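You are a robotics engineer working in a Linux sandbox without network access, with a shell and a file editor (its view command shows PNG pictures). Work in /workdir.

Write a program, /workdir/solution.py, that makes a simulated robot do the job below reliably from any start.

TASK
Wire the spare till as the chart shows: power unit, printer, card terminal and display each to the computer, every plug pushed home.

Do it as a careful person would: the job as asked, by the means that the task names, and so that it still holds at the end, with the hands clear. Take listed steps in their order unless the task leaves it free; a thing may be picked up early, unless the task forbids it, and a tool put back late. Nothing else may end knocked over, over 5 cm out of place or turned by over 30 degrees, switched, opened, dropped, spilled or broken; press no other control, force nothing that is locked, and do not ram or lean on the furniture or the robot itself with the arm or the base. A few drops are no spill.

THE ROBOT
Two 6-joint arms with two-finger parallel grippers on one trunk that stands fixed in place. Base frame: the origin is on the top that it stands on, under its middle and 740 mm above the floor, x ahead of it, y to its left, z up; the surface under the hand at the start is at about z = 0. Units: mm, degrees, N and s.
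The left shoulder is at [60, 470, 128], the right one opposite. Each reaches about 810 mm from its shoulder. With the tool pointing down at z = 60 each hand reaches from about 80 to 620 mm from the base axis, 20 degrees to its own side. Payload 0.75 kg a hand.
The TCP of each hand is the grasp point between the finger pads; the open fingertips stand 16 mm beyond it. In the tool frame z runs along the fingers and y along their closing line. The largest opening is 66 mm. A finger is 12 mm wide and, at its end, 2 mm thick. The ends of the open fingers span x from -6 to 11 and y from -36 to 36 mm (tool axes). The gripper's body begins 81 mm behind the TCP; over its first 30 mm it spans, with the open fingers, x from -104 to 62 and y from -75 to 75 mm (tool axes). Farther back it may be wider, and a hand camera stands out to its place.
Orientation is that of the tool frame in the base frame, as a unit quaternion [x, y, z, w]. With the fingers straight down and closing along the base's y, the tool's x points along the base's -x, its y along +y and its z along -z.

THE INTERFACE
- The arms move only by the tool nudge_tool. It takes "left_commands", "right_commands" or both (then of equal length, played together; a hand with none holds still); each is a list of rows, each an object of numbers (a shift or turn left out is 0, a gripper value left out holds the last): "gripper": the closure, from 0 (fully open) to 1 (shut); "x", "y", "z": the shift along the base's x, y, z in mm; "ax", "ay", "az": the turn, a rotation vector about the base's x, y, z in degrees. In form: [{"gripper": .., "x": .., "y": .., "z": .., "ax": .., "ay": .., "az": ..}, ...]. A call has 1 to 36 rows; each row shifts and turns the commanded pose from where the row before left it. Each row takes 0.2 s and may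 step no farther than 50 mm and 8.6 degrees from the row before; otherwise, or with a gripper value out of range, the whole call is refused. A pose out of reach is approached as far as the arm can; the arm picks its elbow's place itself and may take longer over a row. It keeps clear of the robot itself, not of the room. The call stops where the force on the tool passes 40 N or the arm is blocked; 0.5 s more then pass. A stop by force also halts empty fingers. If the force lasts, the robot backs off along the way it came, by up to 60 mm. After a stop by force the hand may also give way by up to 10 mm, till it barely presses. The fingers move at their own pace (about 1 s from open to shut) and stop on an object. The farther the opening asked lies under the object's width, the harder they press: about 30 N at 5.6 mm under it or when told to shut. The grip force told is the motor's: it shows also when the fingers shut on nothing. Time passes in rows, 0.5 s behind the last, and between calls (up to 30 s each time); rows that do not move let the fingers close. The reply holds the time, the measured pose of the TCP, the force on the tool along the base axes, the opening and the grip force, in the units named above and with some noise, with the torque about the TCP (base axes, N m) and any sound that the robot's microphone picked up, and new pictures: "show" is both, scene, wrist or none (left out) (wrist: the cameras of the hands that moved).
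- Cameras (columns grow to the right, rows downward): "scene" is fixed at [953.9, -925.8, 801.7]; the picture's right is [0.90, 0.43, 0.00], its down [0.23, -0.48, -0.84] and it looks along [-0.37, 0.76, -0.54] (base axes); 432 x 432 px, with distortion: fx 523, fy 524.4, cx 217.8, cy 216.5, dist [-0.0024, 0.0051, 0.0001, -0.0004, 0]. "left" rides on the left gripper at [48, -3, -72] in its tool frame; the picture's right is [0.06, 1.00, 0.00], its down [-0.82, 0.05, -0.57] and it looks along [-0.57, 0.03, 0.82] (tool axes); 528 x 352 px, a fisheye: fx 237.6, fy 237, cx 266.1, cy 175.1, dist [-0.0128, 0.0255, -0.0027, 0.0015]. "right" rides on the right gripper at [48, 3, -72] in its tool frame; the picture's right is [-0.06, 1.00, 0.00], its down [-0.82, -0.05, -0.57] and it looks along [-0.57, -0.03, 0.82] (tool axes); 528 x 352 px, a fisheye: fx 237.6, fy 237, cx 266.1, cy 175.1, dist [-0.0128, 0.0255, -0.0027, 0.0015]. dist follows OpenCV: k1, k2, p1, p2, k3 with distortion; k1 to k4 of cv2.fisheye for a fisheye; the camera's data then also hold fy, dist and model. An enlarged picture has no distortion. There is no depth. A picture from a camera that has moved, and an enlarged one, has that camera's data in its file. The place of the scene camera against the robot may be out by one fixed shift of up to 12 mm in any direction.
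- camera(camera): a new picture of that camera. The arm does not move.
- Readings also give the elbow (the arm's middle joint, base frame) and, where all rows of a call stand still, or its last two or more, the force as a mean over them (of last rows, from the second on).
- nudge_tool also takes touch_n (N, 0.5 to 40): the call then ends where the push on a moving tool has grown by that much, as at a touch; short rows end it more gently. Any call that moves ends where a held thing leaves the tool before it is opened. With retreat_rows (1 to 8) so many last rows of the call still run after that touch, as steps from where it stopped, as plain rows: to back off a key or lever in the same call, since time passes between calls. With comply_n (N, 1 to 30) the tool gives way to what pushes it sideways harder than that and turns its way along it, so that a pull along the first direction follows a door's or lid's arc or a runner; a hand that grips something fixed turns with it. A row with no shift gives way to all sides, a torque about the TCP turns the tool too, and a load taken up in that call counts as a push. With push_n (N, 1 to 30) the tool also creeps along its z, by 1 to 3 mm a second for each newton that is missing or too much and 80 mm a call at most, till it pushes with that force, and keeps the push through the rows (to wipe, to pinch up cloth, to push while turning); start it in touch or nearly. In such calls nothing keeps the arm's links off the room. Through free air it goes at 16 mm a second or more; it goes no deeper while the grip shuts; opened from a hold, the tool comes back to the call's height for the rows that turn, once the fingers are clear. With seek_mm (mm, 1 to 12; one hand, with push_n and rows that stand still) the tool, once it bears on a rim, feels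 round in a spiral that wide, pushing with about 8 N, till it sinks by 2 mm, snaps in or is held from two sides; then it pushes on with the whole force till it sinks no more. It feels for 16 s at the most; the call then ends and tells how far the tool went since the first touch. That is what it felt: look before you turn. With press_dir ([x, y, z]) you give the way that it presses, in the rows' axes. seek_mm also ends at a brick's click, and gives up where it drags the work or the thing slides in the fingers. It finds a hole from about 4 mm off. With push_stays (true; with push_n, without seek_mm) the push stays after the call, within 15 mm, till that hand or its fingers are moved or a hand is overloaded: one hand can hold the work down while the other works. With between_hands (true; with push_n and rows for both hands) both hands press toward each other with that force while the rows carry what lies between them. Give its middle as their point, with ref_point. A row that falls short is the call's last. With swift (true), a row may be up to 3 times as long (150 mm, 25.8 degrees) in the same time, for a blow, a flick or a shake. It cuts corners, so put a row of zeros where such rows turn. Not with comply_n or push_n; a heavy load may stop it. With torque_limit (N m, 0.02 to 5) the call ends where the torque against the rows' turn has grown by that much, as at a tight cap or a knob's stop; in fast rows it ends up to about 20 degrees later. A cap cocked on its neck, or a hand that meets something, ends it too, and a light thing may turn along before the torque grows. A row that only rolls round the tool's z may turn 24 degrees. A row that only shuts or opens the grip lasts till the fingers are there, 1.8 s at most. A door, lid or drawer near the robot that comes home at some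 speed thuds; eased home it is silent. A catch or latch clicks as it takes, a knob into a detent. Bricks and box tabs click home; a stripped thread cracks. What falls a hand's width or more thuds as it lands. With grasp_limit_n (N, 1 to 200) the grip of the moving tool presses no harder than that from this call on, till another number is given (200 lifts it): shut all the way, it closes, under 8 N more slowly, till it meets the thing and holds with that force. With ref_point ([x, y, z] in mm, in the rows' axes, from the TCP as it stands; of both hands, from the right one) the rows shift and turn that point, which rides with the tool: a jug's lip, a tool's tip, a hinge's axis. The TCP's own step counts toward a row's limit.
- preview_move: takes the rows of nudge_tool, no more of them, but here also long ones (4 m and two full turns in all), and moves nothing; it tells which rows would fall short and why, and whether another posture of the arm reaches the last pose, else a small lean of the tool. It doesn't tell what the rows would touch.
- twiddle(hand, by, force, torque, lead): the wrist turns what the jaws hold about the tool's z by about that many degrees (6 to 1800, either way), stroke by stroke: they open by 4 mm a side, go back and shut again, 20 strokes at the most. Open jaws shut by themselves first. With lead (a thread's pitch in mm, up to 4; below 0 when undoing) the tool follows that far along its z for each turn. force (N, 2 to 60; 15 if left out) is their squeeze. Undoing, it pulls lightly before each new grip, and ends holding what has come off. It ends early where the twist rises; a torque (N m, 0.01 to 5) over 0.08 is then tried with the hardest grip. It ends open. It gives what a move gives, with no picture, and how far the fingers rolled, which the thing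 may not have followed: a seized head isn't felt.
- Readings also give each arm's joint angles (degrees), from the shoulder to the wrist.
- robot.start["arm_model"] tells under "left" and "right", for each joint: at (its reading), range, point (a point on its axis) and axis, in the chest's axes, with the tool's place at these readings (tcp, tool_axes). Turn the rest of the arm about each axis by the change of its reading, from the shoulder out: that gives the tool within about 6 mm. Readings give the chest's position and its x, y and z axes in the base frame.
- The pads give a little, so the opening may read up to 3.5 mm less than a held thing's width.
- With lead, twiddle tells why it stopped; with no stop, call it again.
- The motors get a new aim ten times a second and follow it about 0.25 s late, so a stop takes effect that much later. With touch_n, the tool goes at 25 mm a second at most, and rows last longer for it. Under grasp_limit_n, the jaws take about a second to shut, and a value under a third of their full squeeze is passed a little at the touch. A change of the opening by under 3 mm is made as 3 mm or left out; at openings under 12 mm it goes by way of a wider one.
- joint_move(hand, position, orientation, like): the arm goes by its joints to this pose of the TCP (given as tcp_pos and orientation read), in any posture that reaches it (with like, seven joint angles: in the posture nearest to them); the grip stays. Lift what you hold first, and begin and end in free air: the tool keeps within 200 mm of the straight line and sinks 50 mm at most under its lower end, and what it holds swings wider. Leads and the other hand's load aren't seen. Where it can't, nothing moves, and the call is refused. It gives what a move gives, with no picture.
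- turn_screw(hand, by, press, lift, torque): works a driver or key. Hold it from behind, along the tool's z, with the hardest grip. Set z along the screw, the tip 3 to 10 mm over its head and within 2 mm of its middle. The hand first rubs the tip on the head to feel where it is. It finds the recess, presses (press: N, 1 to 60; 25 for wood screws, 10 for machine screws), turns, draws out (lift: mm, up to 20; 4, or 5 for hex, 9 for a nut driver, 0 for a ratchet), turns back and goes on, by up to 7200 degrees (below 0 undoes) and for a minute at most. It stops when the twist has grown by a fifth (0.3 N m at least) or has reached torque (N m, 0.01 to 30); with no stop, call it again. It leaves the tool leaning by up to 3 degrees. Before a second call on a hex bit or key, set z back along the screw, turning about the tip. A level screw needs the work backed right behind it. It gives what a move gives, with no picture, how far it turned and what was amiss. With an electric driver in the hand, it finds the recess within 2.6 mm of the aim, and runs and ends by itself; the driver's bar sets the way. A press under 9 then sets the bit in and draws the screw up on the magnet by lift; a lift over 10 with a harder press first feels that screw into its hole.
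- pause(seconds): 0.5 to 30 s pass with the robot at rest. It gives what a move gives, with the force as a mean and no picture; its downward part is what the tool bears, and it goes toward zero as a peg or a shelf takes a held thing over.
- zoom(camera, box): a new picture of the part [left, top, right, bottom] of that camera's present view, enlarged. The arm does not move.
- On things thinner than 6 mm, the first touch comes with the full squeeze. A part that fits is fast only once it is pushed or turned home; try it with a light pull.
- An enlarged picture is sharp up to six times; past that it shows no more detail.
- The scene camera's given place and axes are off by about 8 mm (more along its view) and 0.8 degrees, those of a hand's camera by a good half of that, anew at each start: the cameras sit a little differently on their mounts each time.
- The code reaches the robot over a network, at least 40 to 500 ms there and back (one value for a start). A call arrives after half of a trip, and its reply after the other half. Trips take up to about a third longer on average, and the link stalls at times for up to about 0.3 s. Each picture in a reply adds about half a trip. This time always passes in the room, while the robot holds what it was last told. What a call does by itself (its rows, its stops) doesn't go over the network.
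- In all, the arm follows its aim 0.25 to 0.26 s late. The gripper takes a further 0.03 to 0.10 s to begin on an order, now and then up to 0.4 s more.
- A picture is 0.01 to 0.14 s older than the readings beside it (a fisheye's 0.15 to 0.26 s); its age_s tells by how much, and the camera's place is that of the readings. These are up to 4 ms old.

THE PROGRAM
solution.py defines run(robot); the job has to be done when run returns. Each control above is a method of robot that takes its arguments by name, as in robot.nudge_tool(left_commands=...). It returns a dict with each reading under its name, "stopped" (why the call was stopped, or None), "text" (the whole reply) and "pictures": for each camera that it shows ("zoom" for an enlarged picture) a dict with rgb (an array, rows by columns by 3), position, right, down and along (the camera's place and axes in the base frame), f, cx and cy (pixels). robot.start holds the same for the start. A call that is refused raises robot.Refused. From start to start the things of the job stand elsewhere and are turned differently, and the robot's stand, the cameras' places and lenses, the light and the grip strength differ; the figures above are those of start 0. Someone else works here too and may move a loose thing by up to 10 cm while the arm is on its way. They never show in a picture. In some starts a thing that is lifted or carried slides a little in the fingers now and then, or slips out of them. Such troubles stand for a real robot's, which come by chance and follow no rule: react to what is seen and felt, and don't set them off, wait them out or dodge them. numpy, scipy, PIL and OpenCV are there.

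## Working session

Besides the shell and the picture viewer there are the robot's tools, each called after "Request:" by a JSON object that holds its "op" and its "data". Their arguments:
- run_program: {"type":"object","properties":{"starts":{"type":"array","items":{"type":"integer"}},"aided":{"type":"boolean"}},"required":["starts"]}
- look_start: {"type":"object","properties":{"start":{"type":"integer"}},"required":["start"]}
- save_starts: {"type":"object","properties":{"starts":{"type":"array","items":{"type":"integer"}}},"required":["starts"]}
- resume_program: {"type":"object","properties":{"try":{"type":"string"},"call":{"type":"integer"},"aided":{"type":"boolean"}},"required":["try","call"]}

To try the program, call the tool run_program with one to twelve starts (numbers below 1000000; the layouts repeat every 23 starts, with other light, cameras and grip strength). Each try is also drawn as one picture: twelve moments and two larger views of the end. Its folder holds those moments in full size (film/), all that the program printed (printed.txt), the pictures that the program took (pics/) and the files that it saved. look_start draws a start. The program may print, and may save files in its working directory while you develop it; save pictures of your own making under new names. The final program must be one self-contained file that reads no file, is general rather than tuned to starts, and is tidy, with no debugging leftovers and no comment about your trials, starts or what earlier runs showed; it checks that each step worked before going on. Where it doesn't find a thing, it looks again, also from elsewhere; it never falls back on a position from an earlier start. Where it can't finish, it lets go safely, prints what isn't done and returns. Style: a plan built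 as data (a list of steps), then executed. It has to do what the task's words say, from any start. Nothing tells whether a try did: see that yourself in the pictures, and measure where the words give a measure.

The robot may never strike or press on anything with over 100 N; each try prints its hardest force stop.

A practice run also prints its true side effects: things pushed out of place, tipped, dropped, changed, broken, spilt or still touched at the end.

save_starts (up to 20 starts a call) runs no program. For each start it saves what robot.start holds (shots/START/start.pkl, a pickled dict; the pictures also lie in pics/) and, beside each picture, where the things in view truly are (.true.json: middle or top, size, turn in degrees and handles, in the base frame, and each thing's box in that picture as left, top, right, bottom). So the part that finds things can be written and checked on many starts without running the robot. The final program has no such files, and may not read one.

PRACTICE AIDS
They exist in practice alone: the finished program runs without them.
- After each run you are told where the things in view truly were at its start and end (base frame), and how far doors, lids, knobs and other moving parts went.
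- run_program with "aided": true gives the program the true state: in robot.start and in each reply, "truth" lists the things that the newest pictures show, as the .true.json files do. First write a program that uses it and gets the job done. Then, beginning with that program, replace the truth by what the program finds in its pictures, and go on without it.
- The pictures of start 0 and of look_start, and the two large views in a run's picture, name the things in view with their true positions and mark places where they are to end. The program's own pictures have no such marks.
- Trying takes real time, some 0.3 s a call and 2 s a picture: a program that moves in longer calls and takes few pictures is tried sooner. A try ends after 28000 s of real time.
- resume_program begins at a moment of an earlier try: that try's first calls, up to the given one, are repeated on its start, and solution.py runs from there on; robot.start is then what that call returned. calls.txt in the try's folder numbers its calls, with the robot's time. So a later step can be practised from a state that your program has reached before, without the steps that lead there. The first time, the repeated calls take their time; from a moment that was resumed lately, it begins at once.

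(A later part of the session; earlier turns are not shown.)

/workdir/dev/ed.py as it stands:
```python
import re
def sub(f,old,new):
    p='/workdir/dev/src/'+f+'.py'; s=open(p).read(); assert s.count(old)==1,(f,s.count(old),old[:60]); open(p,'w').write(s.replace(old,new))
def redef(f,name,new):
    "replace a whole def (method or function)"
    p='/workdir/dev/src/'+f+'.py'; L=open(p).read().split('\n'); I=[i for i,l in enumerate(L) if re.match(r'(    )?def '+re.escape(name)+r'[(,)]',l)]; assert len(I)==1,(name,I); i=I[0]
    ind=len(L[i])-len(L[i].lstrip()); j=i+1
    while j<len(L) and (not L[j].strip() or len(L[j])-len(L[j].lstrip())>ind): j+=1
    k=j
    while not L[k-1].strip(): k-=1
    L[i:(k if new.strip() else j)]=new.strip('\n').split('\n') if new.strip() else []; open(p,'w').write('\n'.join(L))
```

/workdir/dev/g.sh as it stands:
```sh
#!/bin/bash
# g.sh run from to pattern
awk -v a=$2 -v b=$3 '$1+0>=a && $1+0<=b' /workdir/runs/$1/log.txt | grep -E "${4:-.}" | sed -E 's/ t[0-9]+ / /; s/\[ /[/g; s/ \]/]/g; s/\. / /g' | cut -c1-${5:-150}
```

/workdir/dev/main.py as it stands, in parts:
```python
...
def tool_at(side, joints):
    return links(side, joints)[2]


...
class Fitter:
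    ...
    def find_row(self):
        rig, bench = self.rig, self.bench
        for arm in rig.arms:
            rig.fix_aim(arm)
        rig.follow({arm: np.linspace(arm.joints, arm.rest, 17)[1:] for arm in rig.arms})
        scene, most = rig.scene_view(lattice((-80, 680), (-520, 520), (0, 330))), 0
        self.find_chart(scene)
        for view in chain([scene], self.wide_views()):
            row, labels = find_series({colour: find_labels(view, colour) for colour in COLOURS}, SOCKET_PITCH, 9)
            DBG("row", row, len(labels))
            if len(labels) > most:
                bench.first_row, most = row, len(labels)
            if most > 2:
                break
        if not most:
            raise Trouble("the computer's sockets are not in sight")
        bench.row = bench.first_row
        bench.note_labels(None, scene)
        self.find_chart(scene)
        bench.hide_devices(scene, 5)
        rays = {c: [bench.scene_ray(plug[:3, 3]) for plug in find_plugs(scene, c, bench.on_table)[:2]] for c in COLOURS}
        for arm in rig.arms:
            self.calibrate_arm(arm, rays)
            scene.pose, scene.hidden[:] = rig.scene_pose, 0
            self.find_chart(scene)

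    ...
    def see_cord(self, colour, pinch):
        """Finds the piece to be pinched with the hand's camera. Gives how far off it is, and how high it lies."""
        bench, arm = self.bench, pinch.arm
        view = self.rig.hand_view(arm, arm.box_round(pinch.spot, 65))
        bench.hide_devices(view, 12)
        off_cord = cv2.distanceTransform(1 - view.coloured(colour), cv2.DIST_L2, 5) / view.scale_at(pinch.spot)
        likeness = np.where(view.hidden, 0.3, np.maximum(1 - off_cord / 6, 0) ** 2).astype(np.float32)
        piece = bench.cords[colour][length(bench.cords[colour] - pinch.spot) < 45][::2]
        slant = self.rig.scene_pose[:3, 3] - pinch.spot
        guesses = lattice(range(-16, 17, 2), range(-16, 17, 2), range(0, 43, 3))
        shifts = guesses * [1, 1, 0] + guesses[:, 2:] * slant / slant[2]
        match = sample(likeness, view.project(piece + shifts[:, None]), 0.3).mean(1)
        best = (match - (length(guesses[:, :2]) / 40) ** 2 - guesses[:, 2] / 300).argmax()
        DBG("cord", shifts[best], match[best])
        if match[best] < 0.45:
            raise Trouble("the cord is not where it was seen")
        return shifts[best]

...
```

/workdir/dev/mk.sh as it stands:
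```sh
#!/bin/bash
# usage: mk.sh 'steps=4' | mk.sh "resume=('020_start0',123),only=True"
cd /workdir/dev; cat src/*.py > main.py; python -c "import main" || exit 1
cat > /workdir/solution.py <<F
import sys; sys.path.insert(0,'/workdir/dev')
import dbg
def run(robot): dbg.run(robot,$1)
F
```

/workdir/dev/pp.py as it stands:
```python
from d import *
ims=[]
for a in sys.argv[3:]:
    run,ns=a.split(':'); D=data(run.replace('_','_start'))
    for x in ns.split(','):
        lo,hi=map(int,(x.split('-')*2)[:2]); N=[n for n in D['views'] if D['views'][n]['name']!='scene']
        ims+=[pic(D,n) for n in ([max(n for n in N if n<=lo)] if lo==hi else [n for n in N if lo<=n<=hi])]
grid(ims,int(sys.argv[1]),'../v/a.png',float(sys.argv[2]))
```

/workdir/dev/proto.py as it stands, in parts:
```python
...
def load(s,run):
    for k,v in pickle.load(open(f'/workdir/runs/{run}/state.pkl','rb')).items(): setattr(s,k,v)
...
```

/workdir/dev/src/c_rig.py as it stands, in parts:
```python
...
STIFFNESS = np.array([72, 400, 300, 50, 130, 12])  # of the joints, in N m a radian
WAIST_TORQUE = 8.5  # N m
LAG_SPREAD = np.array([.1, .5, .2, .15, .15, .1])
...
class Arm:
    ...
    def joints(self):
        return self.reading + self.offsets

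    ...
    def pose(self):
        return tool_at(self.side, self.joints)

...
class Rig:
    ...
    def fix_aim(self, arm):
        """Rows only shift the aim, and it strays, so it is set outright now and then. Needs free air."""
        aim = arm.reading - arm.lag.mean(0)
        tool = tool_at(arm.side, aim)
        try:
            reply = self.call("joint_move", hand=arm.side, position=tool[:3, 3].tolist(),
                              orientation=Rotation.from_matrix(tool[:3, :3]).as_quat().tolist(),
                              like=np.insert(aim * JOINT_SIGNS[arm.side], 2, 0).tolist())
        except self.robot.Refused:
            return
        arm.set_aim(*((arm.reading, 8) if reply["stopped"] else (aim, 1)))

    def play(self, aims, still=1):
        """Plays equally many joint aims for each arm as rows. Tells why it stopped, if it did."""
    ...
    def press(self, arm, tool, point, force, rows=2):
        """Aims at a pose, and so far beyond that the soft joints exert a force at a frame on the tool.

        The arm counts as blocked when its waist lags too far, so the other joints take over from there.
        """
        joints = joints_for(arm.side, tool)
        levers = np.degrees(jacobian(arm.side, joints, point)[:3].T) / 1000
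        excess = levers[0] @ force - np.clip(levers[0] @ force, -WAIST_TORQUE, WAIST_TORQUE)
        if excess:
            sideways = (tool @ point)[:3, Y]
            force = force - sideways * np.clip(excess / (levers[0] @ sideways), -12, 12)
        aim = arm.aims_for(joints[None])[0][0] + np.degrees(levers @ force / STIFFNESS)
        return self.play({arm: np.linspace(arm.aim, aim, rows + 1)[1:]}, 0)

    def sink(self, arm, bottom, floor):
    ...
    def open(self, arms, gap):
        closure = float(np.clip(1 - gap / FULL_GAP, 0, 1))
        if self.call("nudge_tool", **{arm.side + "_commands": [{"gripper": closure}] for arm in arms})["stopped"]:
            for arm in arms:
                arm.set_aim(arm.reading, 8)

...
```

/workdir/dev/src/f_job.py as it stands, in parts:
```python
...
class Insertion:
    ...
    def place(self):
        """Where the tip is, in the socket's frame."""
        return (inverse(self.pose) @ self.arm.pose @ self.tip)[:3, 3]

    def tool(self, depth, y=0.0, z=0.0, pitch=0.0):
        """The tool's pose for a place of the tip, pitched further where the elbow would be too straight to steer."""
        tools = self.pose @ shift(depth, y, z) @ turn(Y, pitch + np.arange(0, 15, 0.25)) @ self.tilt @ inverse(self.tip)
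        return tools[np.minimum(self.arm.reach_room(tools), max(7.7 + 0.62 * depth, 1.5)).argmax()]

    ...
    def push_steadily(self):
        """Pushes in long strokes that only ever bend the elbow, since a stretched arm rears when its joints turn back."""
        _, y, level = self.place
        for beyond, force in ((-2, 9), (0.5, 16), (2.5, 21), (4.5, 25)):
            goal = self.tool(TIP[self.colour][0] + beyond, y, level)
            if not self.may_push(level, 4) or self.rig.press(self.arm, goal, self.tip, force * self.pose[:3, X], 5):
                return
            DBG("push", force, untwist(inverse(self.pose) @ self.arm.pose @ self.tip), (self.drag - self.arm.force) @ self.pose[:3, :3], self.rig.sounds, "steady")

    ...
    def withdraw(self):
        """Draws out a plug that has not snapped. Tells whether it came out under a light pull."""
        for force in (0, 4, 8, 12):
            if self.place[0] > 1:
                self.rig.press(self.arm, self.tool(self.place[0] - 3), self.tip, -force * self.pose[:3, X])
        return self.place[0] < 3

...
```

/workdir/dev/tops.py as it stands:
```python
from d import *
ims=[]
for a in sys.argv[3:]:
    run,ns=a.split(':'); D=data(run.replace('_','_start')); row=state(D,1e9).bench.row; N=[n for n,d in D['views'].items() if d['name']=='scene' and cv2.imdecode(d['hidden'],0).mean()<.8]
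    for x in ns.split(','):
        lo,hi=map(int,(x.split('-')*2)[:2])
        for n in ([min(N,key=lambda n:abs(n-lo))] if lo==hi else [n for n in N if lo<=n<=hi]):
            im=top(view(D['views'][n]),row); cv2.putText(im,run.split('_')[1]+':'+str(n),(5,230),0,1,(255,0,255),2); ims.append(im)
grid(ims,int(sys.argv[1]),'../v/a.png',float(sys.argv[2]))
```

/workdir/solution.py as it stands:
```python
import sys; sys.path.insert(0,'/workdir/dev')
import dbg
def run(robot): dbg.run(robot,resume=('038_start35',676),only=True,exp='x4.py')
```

```bash
cd /workdir/dev; python - <<'E'
import pickle,glob,numpy as np
import matplotlib; matplotlib.use('Agg')
E
python - <<'E'
import pickle,glob,numpy as np
R=[]
for d in sorted(glob.glob('/workdir/runs/04[567]*')+glob.glob('/workdir/runs/038*')):
    for L in pickle.load(open(d+'/lag.pkl','rb')):
        for s,v in L.items():
            if len(v)>1:
                r0,r,aim,goal,lag,n=v
                if goal[-1][2]<50: R.append((goal[-1][2],r[2],r0[2],r[1]-goal[-1][1],r[1]))
R=np.array(R)
for name,m in (('outward',R[:,0]<R[:,2]),('inward',R[:,0]>R[:,2])):
  print(name)
  for lo in (20,24,25,26,27,28,29,30,32,34,36,40,45):
    hi={20:24,30:32,32:34,34:36,36:40,40:45,45:50}.get(lo,lo+1); k=m&(R[:,0]>=lo)&(R[:,0]<hi)
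    if k.sum(): print(lo,k.sum(),'got',np.percentile(R[k,1],[0,10,50,90]).round(1),'miss',np.percentile(R[k,1]-R[k,0],[10,50,90]).round(1),'z',np.percentile(-10.4*R[k,3]-5.2*(R[k,1]-R[k,0]),[10,50,90]).round(1))
E
```

```text
outward
20 157 got [17.2 20.  23.2 25.4] miss [-3.4 -0.3  2. ] z [-6.1  0.8  9.3]
24 29 got [13.  22.1 25.1 26.8] miss [-2.1  0.7  2.4] z [-2.9  1.1  7.1]
25 73 got [19.2 23.7 26.4 27.9] miss [-1.6  0.7  2.3] z [-5.1  0.3  7.8]
26 96 got [21.7 24.1 26.3 28.2] miss [-2.4 -0.   1.8] z [-3.   1.   8.2]
27 49 got [25.5 26.1 27.9 28.9] miss [-1.2  0.5  1.5] z [-8.8 -0.6  4.7]
28 48 got [25.7 26.9 28.7 30.7] miss [-1.6  0.1  2. ] z [-9.8 -0.5  9.5]
29 52 got [27.  28.2 29.9 31.4] miss [-1.2  0.2  1.8] z [-7.8 -0.9  4.4]
30 119 got [29.  30.3 31.3 32.9] miss [-0.9  0.5  1.9] z [-11.6  -4.5   0.7]
32 185 got [30.4 32.3 33.7 35.2] miss [-0.9  0.5  1.6] z [-11.4  -5.5   1.7]
34 217 got [30.6 33.4 35.3 37. ] miss [-1.2  0.4  1.6] z [-9.7 -1.3  5.1]
36 589 got [28.1 36.7 38.4 39.9] miss [-1.3 -0.1  1.2] z [-10.2  -0.5   4.6]
40 156 got [38.1 40.7 43.1 45. ] miss [-0.7  0.2  1.4] z [-9.4 -0.7  2.4]
45 167 got [44.2 45.5 47.2 49.8] miss [-0.7  0.1  0.9] z [-9.  -0.5  2.8]
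inward
20 51 got [19.2 21.7 24.3 25.9] miss [-1.4  0.9  2.4] z [-5.2 -1.8  2.8]
24 1 got [22.8 22.8 22.8 22.8] miss [-1.4 -1.4 -1.4] z [-1.1 -1.1 -1.1]
25 16 got [24.1 24.9 25.8 27.1] miss [-0.8  0.2  1.3] z [-4.5  0.9  5.3]
26 86 got [22.  25.  26.4 27.5] miss [-1.3 -0.   1.2] z [-5.4 -1.   2.5]
27 14 got [26.4 27.4 28.  28.9] miss [-0.1  0.8  1.5] z [-8.2 -1.1  4.8]
28 17 got [27.4 27.6 28.7 29.9] miss [-0.8  0.5  1.4] z [-6. -1.  1.]
29 32 got [26.7 27.8 29.5 30.5] miss [-1.8 -0.1  1. ] z [-6.7 -0.9  2.3]
30 72 got [28.1 29.  30.9 32.2] miss [-1.9 -0.3  0.7] z [-5.2 -0.3  2.7]
32 93 got [29.8 31.6 32.8 34.3] miss [-0.9 -0.1  1. ] z [-12.4  -0.8   1.6]
34 90 got [32.4 33.4 34.8 36.1] miss [-1.4 -0.3  0.6] z [-6.9 -1.   1.9]
36 798 got [34.5 36.7 38.3 39.8] miss [-1.1 -0.1  1. ] z [-8.5 -0.3  4. ]
40 337 got [38.6 40.4 42.1 44.4] miss [-0.8 -0.   0.8] z [-3.1  0.3  3.1]
45 277 got [43.2 45.2 47.4 49.4] miss [-0.7 -0.   0.7] z [-3.   0.1  2.7]Traceback (most recent call last):
  File "<stdin>", line 2, in <module>
ModuleNotFoundError: No module named 'matplotlib'
```

```bash
cd /workdir/dev; cat > w2.py <<'E'
from d import *
P=[]
for d in sorted(glob.glob('/workdir/runs/04[567]*')+glob.glob('/workdir/runs/038*')):
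    prev=None
    for L in pickle.load(open(d+'/lag.pkl','rb')):
        if len(L)>1: prev=None; continue
        (s,v),=L.items()
        if len(v)==1: prev=None; continue
        r0,r,aim,goal,lag,n=v
        rad=lambda q:605.9*np.cos(np.radians(q[2]-11.24)/2)
        cur=(n,s,rad(r)-rad(goal[-1]),rad(goal[-1])-rad(r0),r[2],(tool_at(s,r)-tool_at(s,goal[-1]))[2,3],abs(goal[-1]-r0).max())
        if prev and prev[0]==n-1 and prev[1]==s: P.append(prev[2:]+cur[2:]+(int(d.split('start')[1]),))
        prev=cur
P=np.array(P)
for lo,hi in((0,30),(30,36),(36,50),(50,70)):
  for name,m in(('out',P[:,1]<0*0-1e9),('after out',P[:,1]>1),('after in',P[:,1]<-1)):
    k=(P[:,2]>=lo)&(P[:,2]<hi)&(P[:,9]<9)&(P[:,4]<9)&m
    if k.sum()>3: print(lo,name,k.sum(),'mean',P[k][:,[0,5]].mean(0),'sd',P[k][:,[0,5]].std(0),'corr %.2f'%np.corrcoef(P[k,0],P[k,5])[0,1],'z mean',P[k][:,[3,8]].mean(0),'sd',P[k][:,[3,8]].std(0),'%.2f'%np.corrcoef(P[k,3],P[k,8])[0,1])
E
python w2.py
```

```text
0 after out 46 mean [-0.21  0.26] sd [0.96 0.88] corr -0.28 z mean [1.13 0.35] sd [4.8  3.82] 0.03
0 after in 60 mean [ 0.16 -0.03] sd [0.94 0.8 ] corr -0.38 z mean [-0.86  0.1 ] sd [4.33 4.18] -0.35
30 after out 212 mean [-0.36 -0.13] sd [0.97 0.92] corr -0.25 z mean [-4.88  0.33] sd [5.39 4.57] -0.27
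30 after in 93 mean [ 0.17 -0.08] sd [0.86 0.85] corr -0.25 z mean [-0.65  0.71] sd [2.87 2.59] 0.14
36 after out 144 mean [-0.79  0.18] sd [1.03 0.98] corr -0.08 z mean [0.56 1.1 ] sd [4.55 3.68] 0.39
36 after in 300 mean [ 0.03 -0.1 ] sd [0.86 0.75] corr -0.27 z mean [0.18 0.58] sd [2.9  2.91] 0.19
50 after out 84 mean [-0.18 -0.04] sd [1.09 0.72] corr -0.30 z mean [-3.16 -0.49] sd [4.45 2.32] -0.19
50 after in 251 mean [-0.07 -0.01] sd [0.94 0.87] corr -0.22 z mean [0.24 0.36] sd [1.91 2.06] 0.17
```

```bash
cd /workdir/dev; cat > e.py <<'E'
from ed import *
sub('c_rig','''        excess = levers[0] @ force - np.clip(levers[0] @ force, -WAIST_TORQUE, WAIST_TORQUE)
''','''        torque = levers[0] @ force + STIFFNESS[0] * np.radians(joints[0] - arm.joints[0])
        excess = torque - np.clip(torque, -WAIST_TORQUE, WAIST_TORQUE)
''')
sub('c_rig','''        return self.play({arm: np.linspace(arm.aim, aim, rows + 1)[1:]}, 0)
''','''        stopped = self.play({arm: np.linspace(arm.aim, aim, rows + 1)[1:]}, 0)
        if stopped:
            self.fix_aim(arm)
        return stopped
''')
sub('c_rig',' so it is set outright now and then. Needs free air.',' so it is set outright now and then, to where the arm rests.')
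sub('c_rig','WAIST_TORQUE = 8.5','WAIST_TORQUE = 8.6')
sub('f_job','self.tool(TIP[self.colour][0] + beyond, y, level)','self.tool(TIP[self.colour][0] + beyond, y, np.clip(level, -0.8, 0.5))')
sub('f_job','((-2, 9), (0.5, 16), (2.5, 21), (4.5, 25))','((-2, 9), (0.5, 16), (2, 20), (3.5, 24))')
sub('f_job','self.tool(self.place[0] - 3), self.tip, -force * self.pose[:3, X])','self.tool(self.place[0] - 5), self.tip, -force * self.pose[:3, X], 4)')
E
python e.py; ./g.sh 046_start208 380 640 'STEP|HAUL|cord|PICK|PUT|survey|PRINT|LOOK' 170 | head -50; python tops.py 1 1.2 046_208:440; cp ../v/a.png ../v/b.png; python pp.py 4 .6 046_208:438-452
```

```text
420 == STEP 8 lay the red lead before its sockets
433 survey red ([516 108 303.] [476 82 304.]) (1172 748 1184 991)
433 LOOK [546.3 -49.5 0.]
437 survey red ([516 108 303.] [476 82 304.]) (1172 1418 1184 991)
437 LOOK [414 310 2.]
444 survey red ([516 108 303.] [476 82 304.]) (1707 1418 2149 1520)
444 LOOK [466.8 184.3 2.]
447 survey red ([516 108 303.] [476 82 304.]) (2347 1418 2846 2193)
447 HAUL left red 2.14 0.48 [436 305.6] [7.2 90 12.] to [491 231 90.] False
452 cord [0 0 0.] 0.35
452 PRINT Setback in trying to lay the red lead before its sockets: the cord is not where it was seen
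464 survey red ([516 108 303.] [476 82 304.]) (1173 749 1190 995)
464 LOOK [546.3 -49.5 0.]
467 survey red ([516 108 303.] [476 82 304.]) (1173 1418 1190 995)
467 LOOK [414 310 2.]
473 survey red ([516 108 303.] [476 82 304.]) (1445 1418 2402 1741)
473 LOOK [466.7 184.5 2.]
476 survey red ([516 108 303.] [476 82 304.]) (2076 1418 3114 2415)
476 HAUL left red 2.32 0.64 [436.3 305.9] [2.5 90 12.] to [491 231 90.] False
481 cord [0 0 0.] 0.44
481 PRINT Setback in trying to lay the red lead before its sockets: the cord is not where it was seen
493 survey red ([516 108 303.] [476 82 304.]) (1172 749 1191 994)
493 LOOK [546.3 -49.5 0.]
496 survey red ([516 108 303.] [476 82 304.]) (1172 1406 1191 994)
496 LOOK [414 310 2.]
503 survey red ([516 108 303.] [476 82 304.]) (1615 1406 2224 1558)
503 LOOK [466.7 184.2 2.]
506 survey red ([516 108 303.] [476 82 304.]) (2802 1406 2778 1606)
506 HAUL left red 2.45 0.67 [434.3 303.7] [10.8 90 12.] to [491 231 90.] False
512 cord [-2 0 0.] 0.31
512 PRINT Setback in trying to lay the red lead before its sockets: the cord is not where it was seen
524 survey red ([476 82 304.] [516 108 303.]) (1177 750 1186 995)
524 LOOK [546.3 -49.5 0.]
527 survey red ([476 82 304.] [516 108 303.]) (1177 1404 1186 995)
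527 LOOK [414 310 2.]
534 survey red ([476 82 304.] [516 108 303.]) (1514 1404 2297 1580)
534 LOOK [466.7 184.3 2.]
537 survey red ([476 82 304.] [516 108 303.]) (2502 1404 2950 2097)
537 HAUL left red 2.45 0.71 [436.4 305.3] [4.3 90 12.] to [491 231 90.] False
543 cord [0 0 0.] 0.36
543 PRINT Setback in trying to lay the red lead before its sockets: the cord is not where it was seen
546 PRINT Not done
546 == STEP 9 connect the power unit
555 survey red ([516 108 303.] [476 82 304.]) (1173 749 1190 993)
555 PICK left red [476 82 304.] [-2 0 0 0 0.]
567 PUT left [500.6 -13.6 22.6 156.3 -0.1 23.8]
586 survey red ([516 64 169.] [507 -18 217.]) (1126 755 1172 1005)
586 PICK right red [507 -18 217.] [-2 180 -25 -5 9.]
600 PUT right [488.3 -192.1 20.2 -179.5 24.6 72.2]
618 survey red ([447 -196 133.] [528 7 113.]) (1126 746 1188 999)
```

View /workdir/v/a.png

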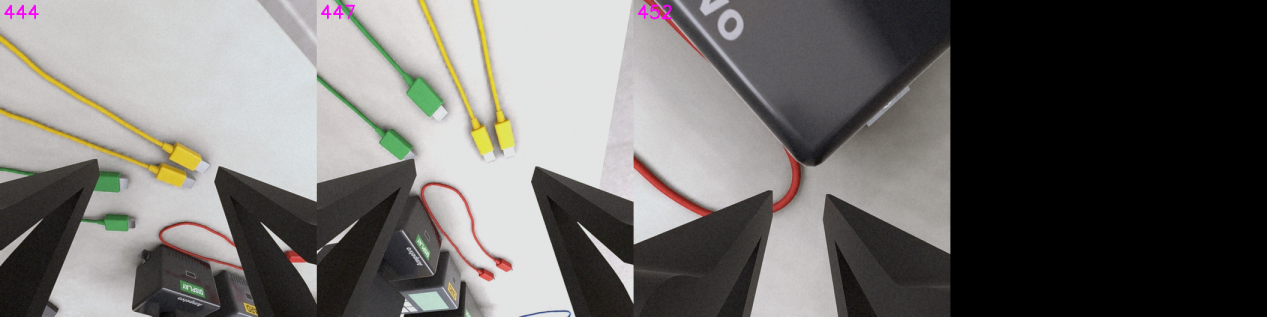

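View /workdir/v/b.png

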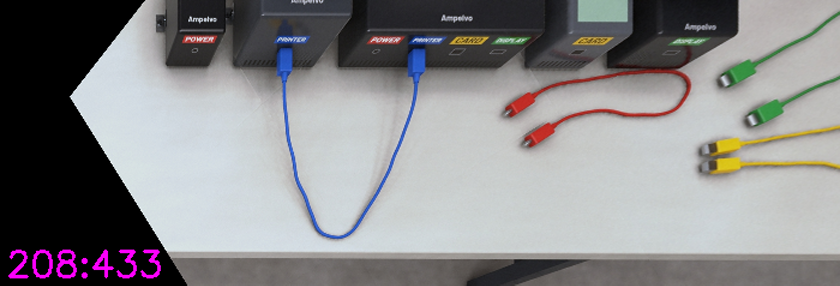

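```bash
cd /workdir/dev; cat > e.py <<'E'
from ed import *
sub('f_job','        if match[best] < 0.45:\n','        if match[best] < (0.29 if self.setbacks else 0.45):  # a device may hide most of it\n')
E
python e.py; ./mk.sh 'steps=1'; sed -i 's/if most > 2:/if most > 2 and view is not scene:/; s/if len(labels) > most:/if len(labels) > most and view is not scene:/' main.py; grep -n "is not scene" main.py
```

```text
1786:            if len(labels) > most and view is not scene:
1788:            if most > 2 and view is not scene:
```

Request:
{"op": "run_program", "data": {"starts": [205,210,216], "aided": true}}

```text
start 205: the program ran to its end; ended at 74 s after 66 calls; force stops 0; side effects: none; picture: runs/048_start205/film.png
truly, at the start (base frame, mm): red lead middle [554.0, 326.0, 3.0]; red plug middle [522.0, 198.0, 6.0], turned 156.0 degrees; red plug middle [478.0, 218.0, 6.0], turned 156.0 degrees; blue lead middle [652.0, 174.0, 2.0]; blue plug middle [631.0, 43.0, 6.0], turned 160.0 degrees; blue plug middle [586.0, 60.0, 6.0], turned 160.0 degrees; yellow lead middle [469.0, -161.0, 3.0]; yellow plug middle [503.0, -31.0, 6.0], turned -5.0 degrees; yellow plug middle [456.0, -27.0, 6.0], turned -5.0 degrees; green lead middle [618.0, -192.0, 3.0]; green plug middle [642.0, -62.0, 6.0], turned 0.0 degrees; green plug middle [594.0, -62.0, 6.0], turned 0.0 degrees; wiring chart middle [213.0, 13.0, 210.0], turned 94.0 degrees
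truly, at the end (base frame, mm): red lead middle [554.0, 326.0, 3.0]; red plug middle [522.0, 198.0, 6.0], turned 156.0 degrees; red plug middle [478.0, 218.0, 6.0], turned 156.0 degrees; blue lead middle [652.0, 174.0, 2.0]; blue plug middle [631.0, 43.0, 6.0], turned 160.0 degrees; blue plug middle [586.0, 60.0, 6.0], turned 160.0 degrees; yellow lead middle [469.0, -161.0, 3.0]; yellow plug middle [503.0, -31.0, 6.0], turned -5.0 degrees; yellow plug middle [456.0, -27.0, 6.0], turned -5.0 degrees; green lead middle [618.0, -192.0, 3.0]; green plug middle [642.0, -62.0, 6.0], turned 0.0 degrees; green plug middle [594.0, -62.0, 6.0], turned 0.0 degrees

start 210: the program ran to its end; ended at 102 s after 70 calls; force stops 0; side effects: none; picture: runs/048_start210/film.png
truly, at the start (base frame, mm): red lead middle [459.0, 30.0, 3.0]; red plug middle [511.0, -83.0, 6.0], turned -153.0 degrees; red plug middle [468.0, -105.0, 6.0], turned -153.0 degrees; blue lead middle [600.0, 164.0, 3.0]; blue plug middle [626.0, 34.0, 6.0], turned -179.0 degrees; blue plug middle [578.0, 33.0, 6.0], turned -179.0 degrees; yellow lead middle [475.0, -337.0, 4.0]; yellow plug middle [498.0, -207.0, 6.0], turned -5.0 degrees; yellow plug middle [452.0, -205.0, 6.0], turned 0.0 degrees; green lead middle [545.0, -327.0, 4.0]; green plug middle [619.0, -219.0, 6.0], turned -26.0 degrees; green plug middle [578.0, -198.0, 6.0], turned -19.0 degrees; wiring chart middle [173.0, -184.0, 210.0], turned 77.0 degrees
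truly, at the end (base frame, mm): red lead middle [459.0, 30.0, 3.0]; red plug middle [511.0, -83.0, 6.0], turned -153.0 degrees; red plug middle [468.0, -105.0, 6.0], turned -153.0 degrees; blue lead middle [600.0, 164.0, 3.0]; blue plug middle [626.0, 34.0, 6.0], turned -179.0 degrees; blue plug middle [578.0, 33.0, 6.0], turned -179.0 degrees; yellow lead middle [475.0, -337.0, 4.0]; yellow plug middle [498.0, -207.0, 6.0], turned -5.0 degrees; yellow plug middle [452.0, -205.0, 6.0], turned 0.0 degrees; green lead middle [545.0, -327.0, 4.0]; green plug middle [619.0, -219.0, 6.0], turned -26.0 degrees; green plug middle [578.0, -198.0, 6.0], turned -19.0 degrees

start 216: the program ran to its end; ended at 114 s after 80 calls; force stops 0; side effects: none; picture: runs/048_start216/film.png
truly, at the start (base frame, mm): red lead middle [115.0, -237.0, 3.0]; red plug middle [91.0, -107.0, 6.0], turned 0.0 degrees; red plug middle [139.0, -107.0, 6.0], turned 0.0 degrees; blue lead middle [29.0, -233.0, 3.0]; blue plug middle [5.0, -104.0, 6.0], turned 0.0 degrees; blue plug middle [53.0, -104.0, 6.0], turned 0.0 degrees; yellow lead middle [146.0, 227.0, 3.0]; yellow plug middle [105.0, 108.0, 6.0], turned 157.0 degrees; yellow plug middle [150.0, 89.0, 6.0], turned 157.0 degrees; green lead middle [-17.0, 244.0, 3.0]; green plug middle [-31.0, 113.0, 6.0], turned -175.0 degrees; green plug middle [17.0, 117.0, 6.0], turned -175.0 degrees; wiring chart middle [472.0, 43.0, 210.0], turned -88.0 degrees
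truly, at the end (base frame, mm): red lead middle [115.0, -237.0, 3.0]; red plug middle [91.0, -107.0, 6.0], turned 0.0 degrees; red plug middle [139.0, -107.0, 6.0], turned 0.0 degrees; blue lead middle [29.0, -233.0, 3.0]; blue plug middle [5.0, -104.0, 6.0], turned 0.0 degrees; blue plug middle [53.0, -104.0, 6.0], turned 0.0 degrees; yellow lead middle [146.0, 227.0, 3.0]; yellow plug middle [105.0, 108.0, 6.0], turned 157.0 degrees; yellow plug middle [150.0, 89.0, 6.0], turned 157.0 degrees; green lead middle [-17.0, 244.0, 3.0]; green plug middle [-31.0, 113.0, 6.0], turned -175.0 degrees; green plug middle [17.0, 117.0, 6.0], turned -175.0 degrees
```

```bash
cd /workdir/dev; for s in 205 210 216; do ./g.sh 048_start$s 0 100 'row|cal|chart|PRINT|Trace|!' 170 | awk 'NR<9 || /chart|PRINT|Trace/'; ./g.sh 048_start$s 0 100 'cal' 170 | tail -1; done
```

```text
16 chart [223.9 37.2 0 0 0 4.8]
16 row [427.7 78.6 0 0 0 -0.1] 2
19 row [420.6 40.2 0 0 0 0.9] 3
19 cal 4 [-0.4 -0.4 -0.1 0 -0 -0 0 0 0 0 0 0 0 0 0 0 0 0.] [426.7 40.2 -0.] [-271.5 -157.5 219.5 340.8]
19 chart [222.7 37.2 0 0 0 4.9]
22 cal 6 [-8.5 4.7 7 -0.2 -0.4 -0.2 0.1 0.4 0.2 1.6 -1 2.4 0 0 0 0 0 0.] [425.2 40.2 0.1] [-286.7 -173.5 199.5 318.7]
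22 cal 7 [-8.7 4.9 6.4 -0.2 -0.4 -0.2 0.1 0.4 0.2 1.6 -1 2.4 0 0 0 0 0 0.] [425.2 40.2 0.1] [-287.3 -173.9 199.2 318.5]
25 cal 11 [-10.7 11.7 5.1 -0.4 -0.5 -0.4 -0.2 0.6 0.3 0.5 -1.7 0.9 0 0 0 0 0 0.] [430.6 48.3 0.2] [-305.4 -192 180.5 299.6]
35 chart [226.8 13.4 0 0 0 4.4]
54 chart [222.9 13.6 0 0 0 3.9]
54 cal 40 [-10.9 7.6 0.4 -0.6 -0.8 0.3 -0.1 0 0.1 -0.2 -0.9 1.5 -0.9 0 0.1 1.3 1.4 1.6] [425.4 49.1 -0.5] [-309.3 -195 180.1 299.7]
16 chart [150.8 -193.6 0 0 0 -13.2]
16 row [406.8 -99.1 0 0 0 -0.2] 4
19 row [425.4 -118.1 0 0 0 0.7] 2
21 row [427.9 -103.8 0 0 0 2.] 2
23 row [425 -143.6 0 0 0 1.6] 2
25 row None 0
25 cal 8 [-1.9 2 7.8 -0.2 -0.1 -0 0 0 0 0 0 0 0 0 0 0 0 0.] [416.1 -95.7 0.2] [-310.3 -195.4 180.8 301.5]
25 chart [167.6 -186.4 0 0 0 -13.4]
42 chart [184.8 -192.2 0 0 0 -13.1]
60 chart [184 -188.4 0 0 0 -13.6]
60 cal 43 [-5 1.6 17.9 -0.3 -0.5 0.3 -0.6 0.1 -0.3 0.6 -0.8 0.7 -0.6 0.1 -0.1 1.6 -0.3 0.6] [427.6 -103.1 -0.] [-309.4 -194.4 179.8 299.5]
16 chart [477.2 49.5 0 0 0 -179.1]
16 row [184.6 -41.3 0 0 0 179.6] 4
19 row None 0
24 row None 0
28 row None 0
32 row [162.4 -26.4 0 0 0 176.6] 4
32 cal 5 [-2 1.8 5.2 -0.1 -0.1 0 0 0 0 0 0 0 0 0 0 0 0 0.] [179.1 -41.7 179.7] [-311.5 -195.7]
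32 chart [465.7 45.1 0 0 0 -179.1]
48 chart [463 40.7 0 0 0 -179.]
68 chart [460.3 37.7 0 0 0 -179.3]
68 cal 46 [-6.3 6.4 2 -0.2 0.3 0 -0.5 -0.2 -0.2 -0.3 -1.1 -2.6 -0.4 0.1 -0.1 1.2 -0 -4.4] [174.9 -49 179.5] [-310 -196.3 180.2 298.8]
```

```bash
cd /workdir/dev; ./mk.sh ''; grep -c "is not scene" main.py
```

```text
0
```

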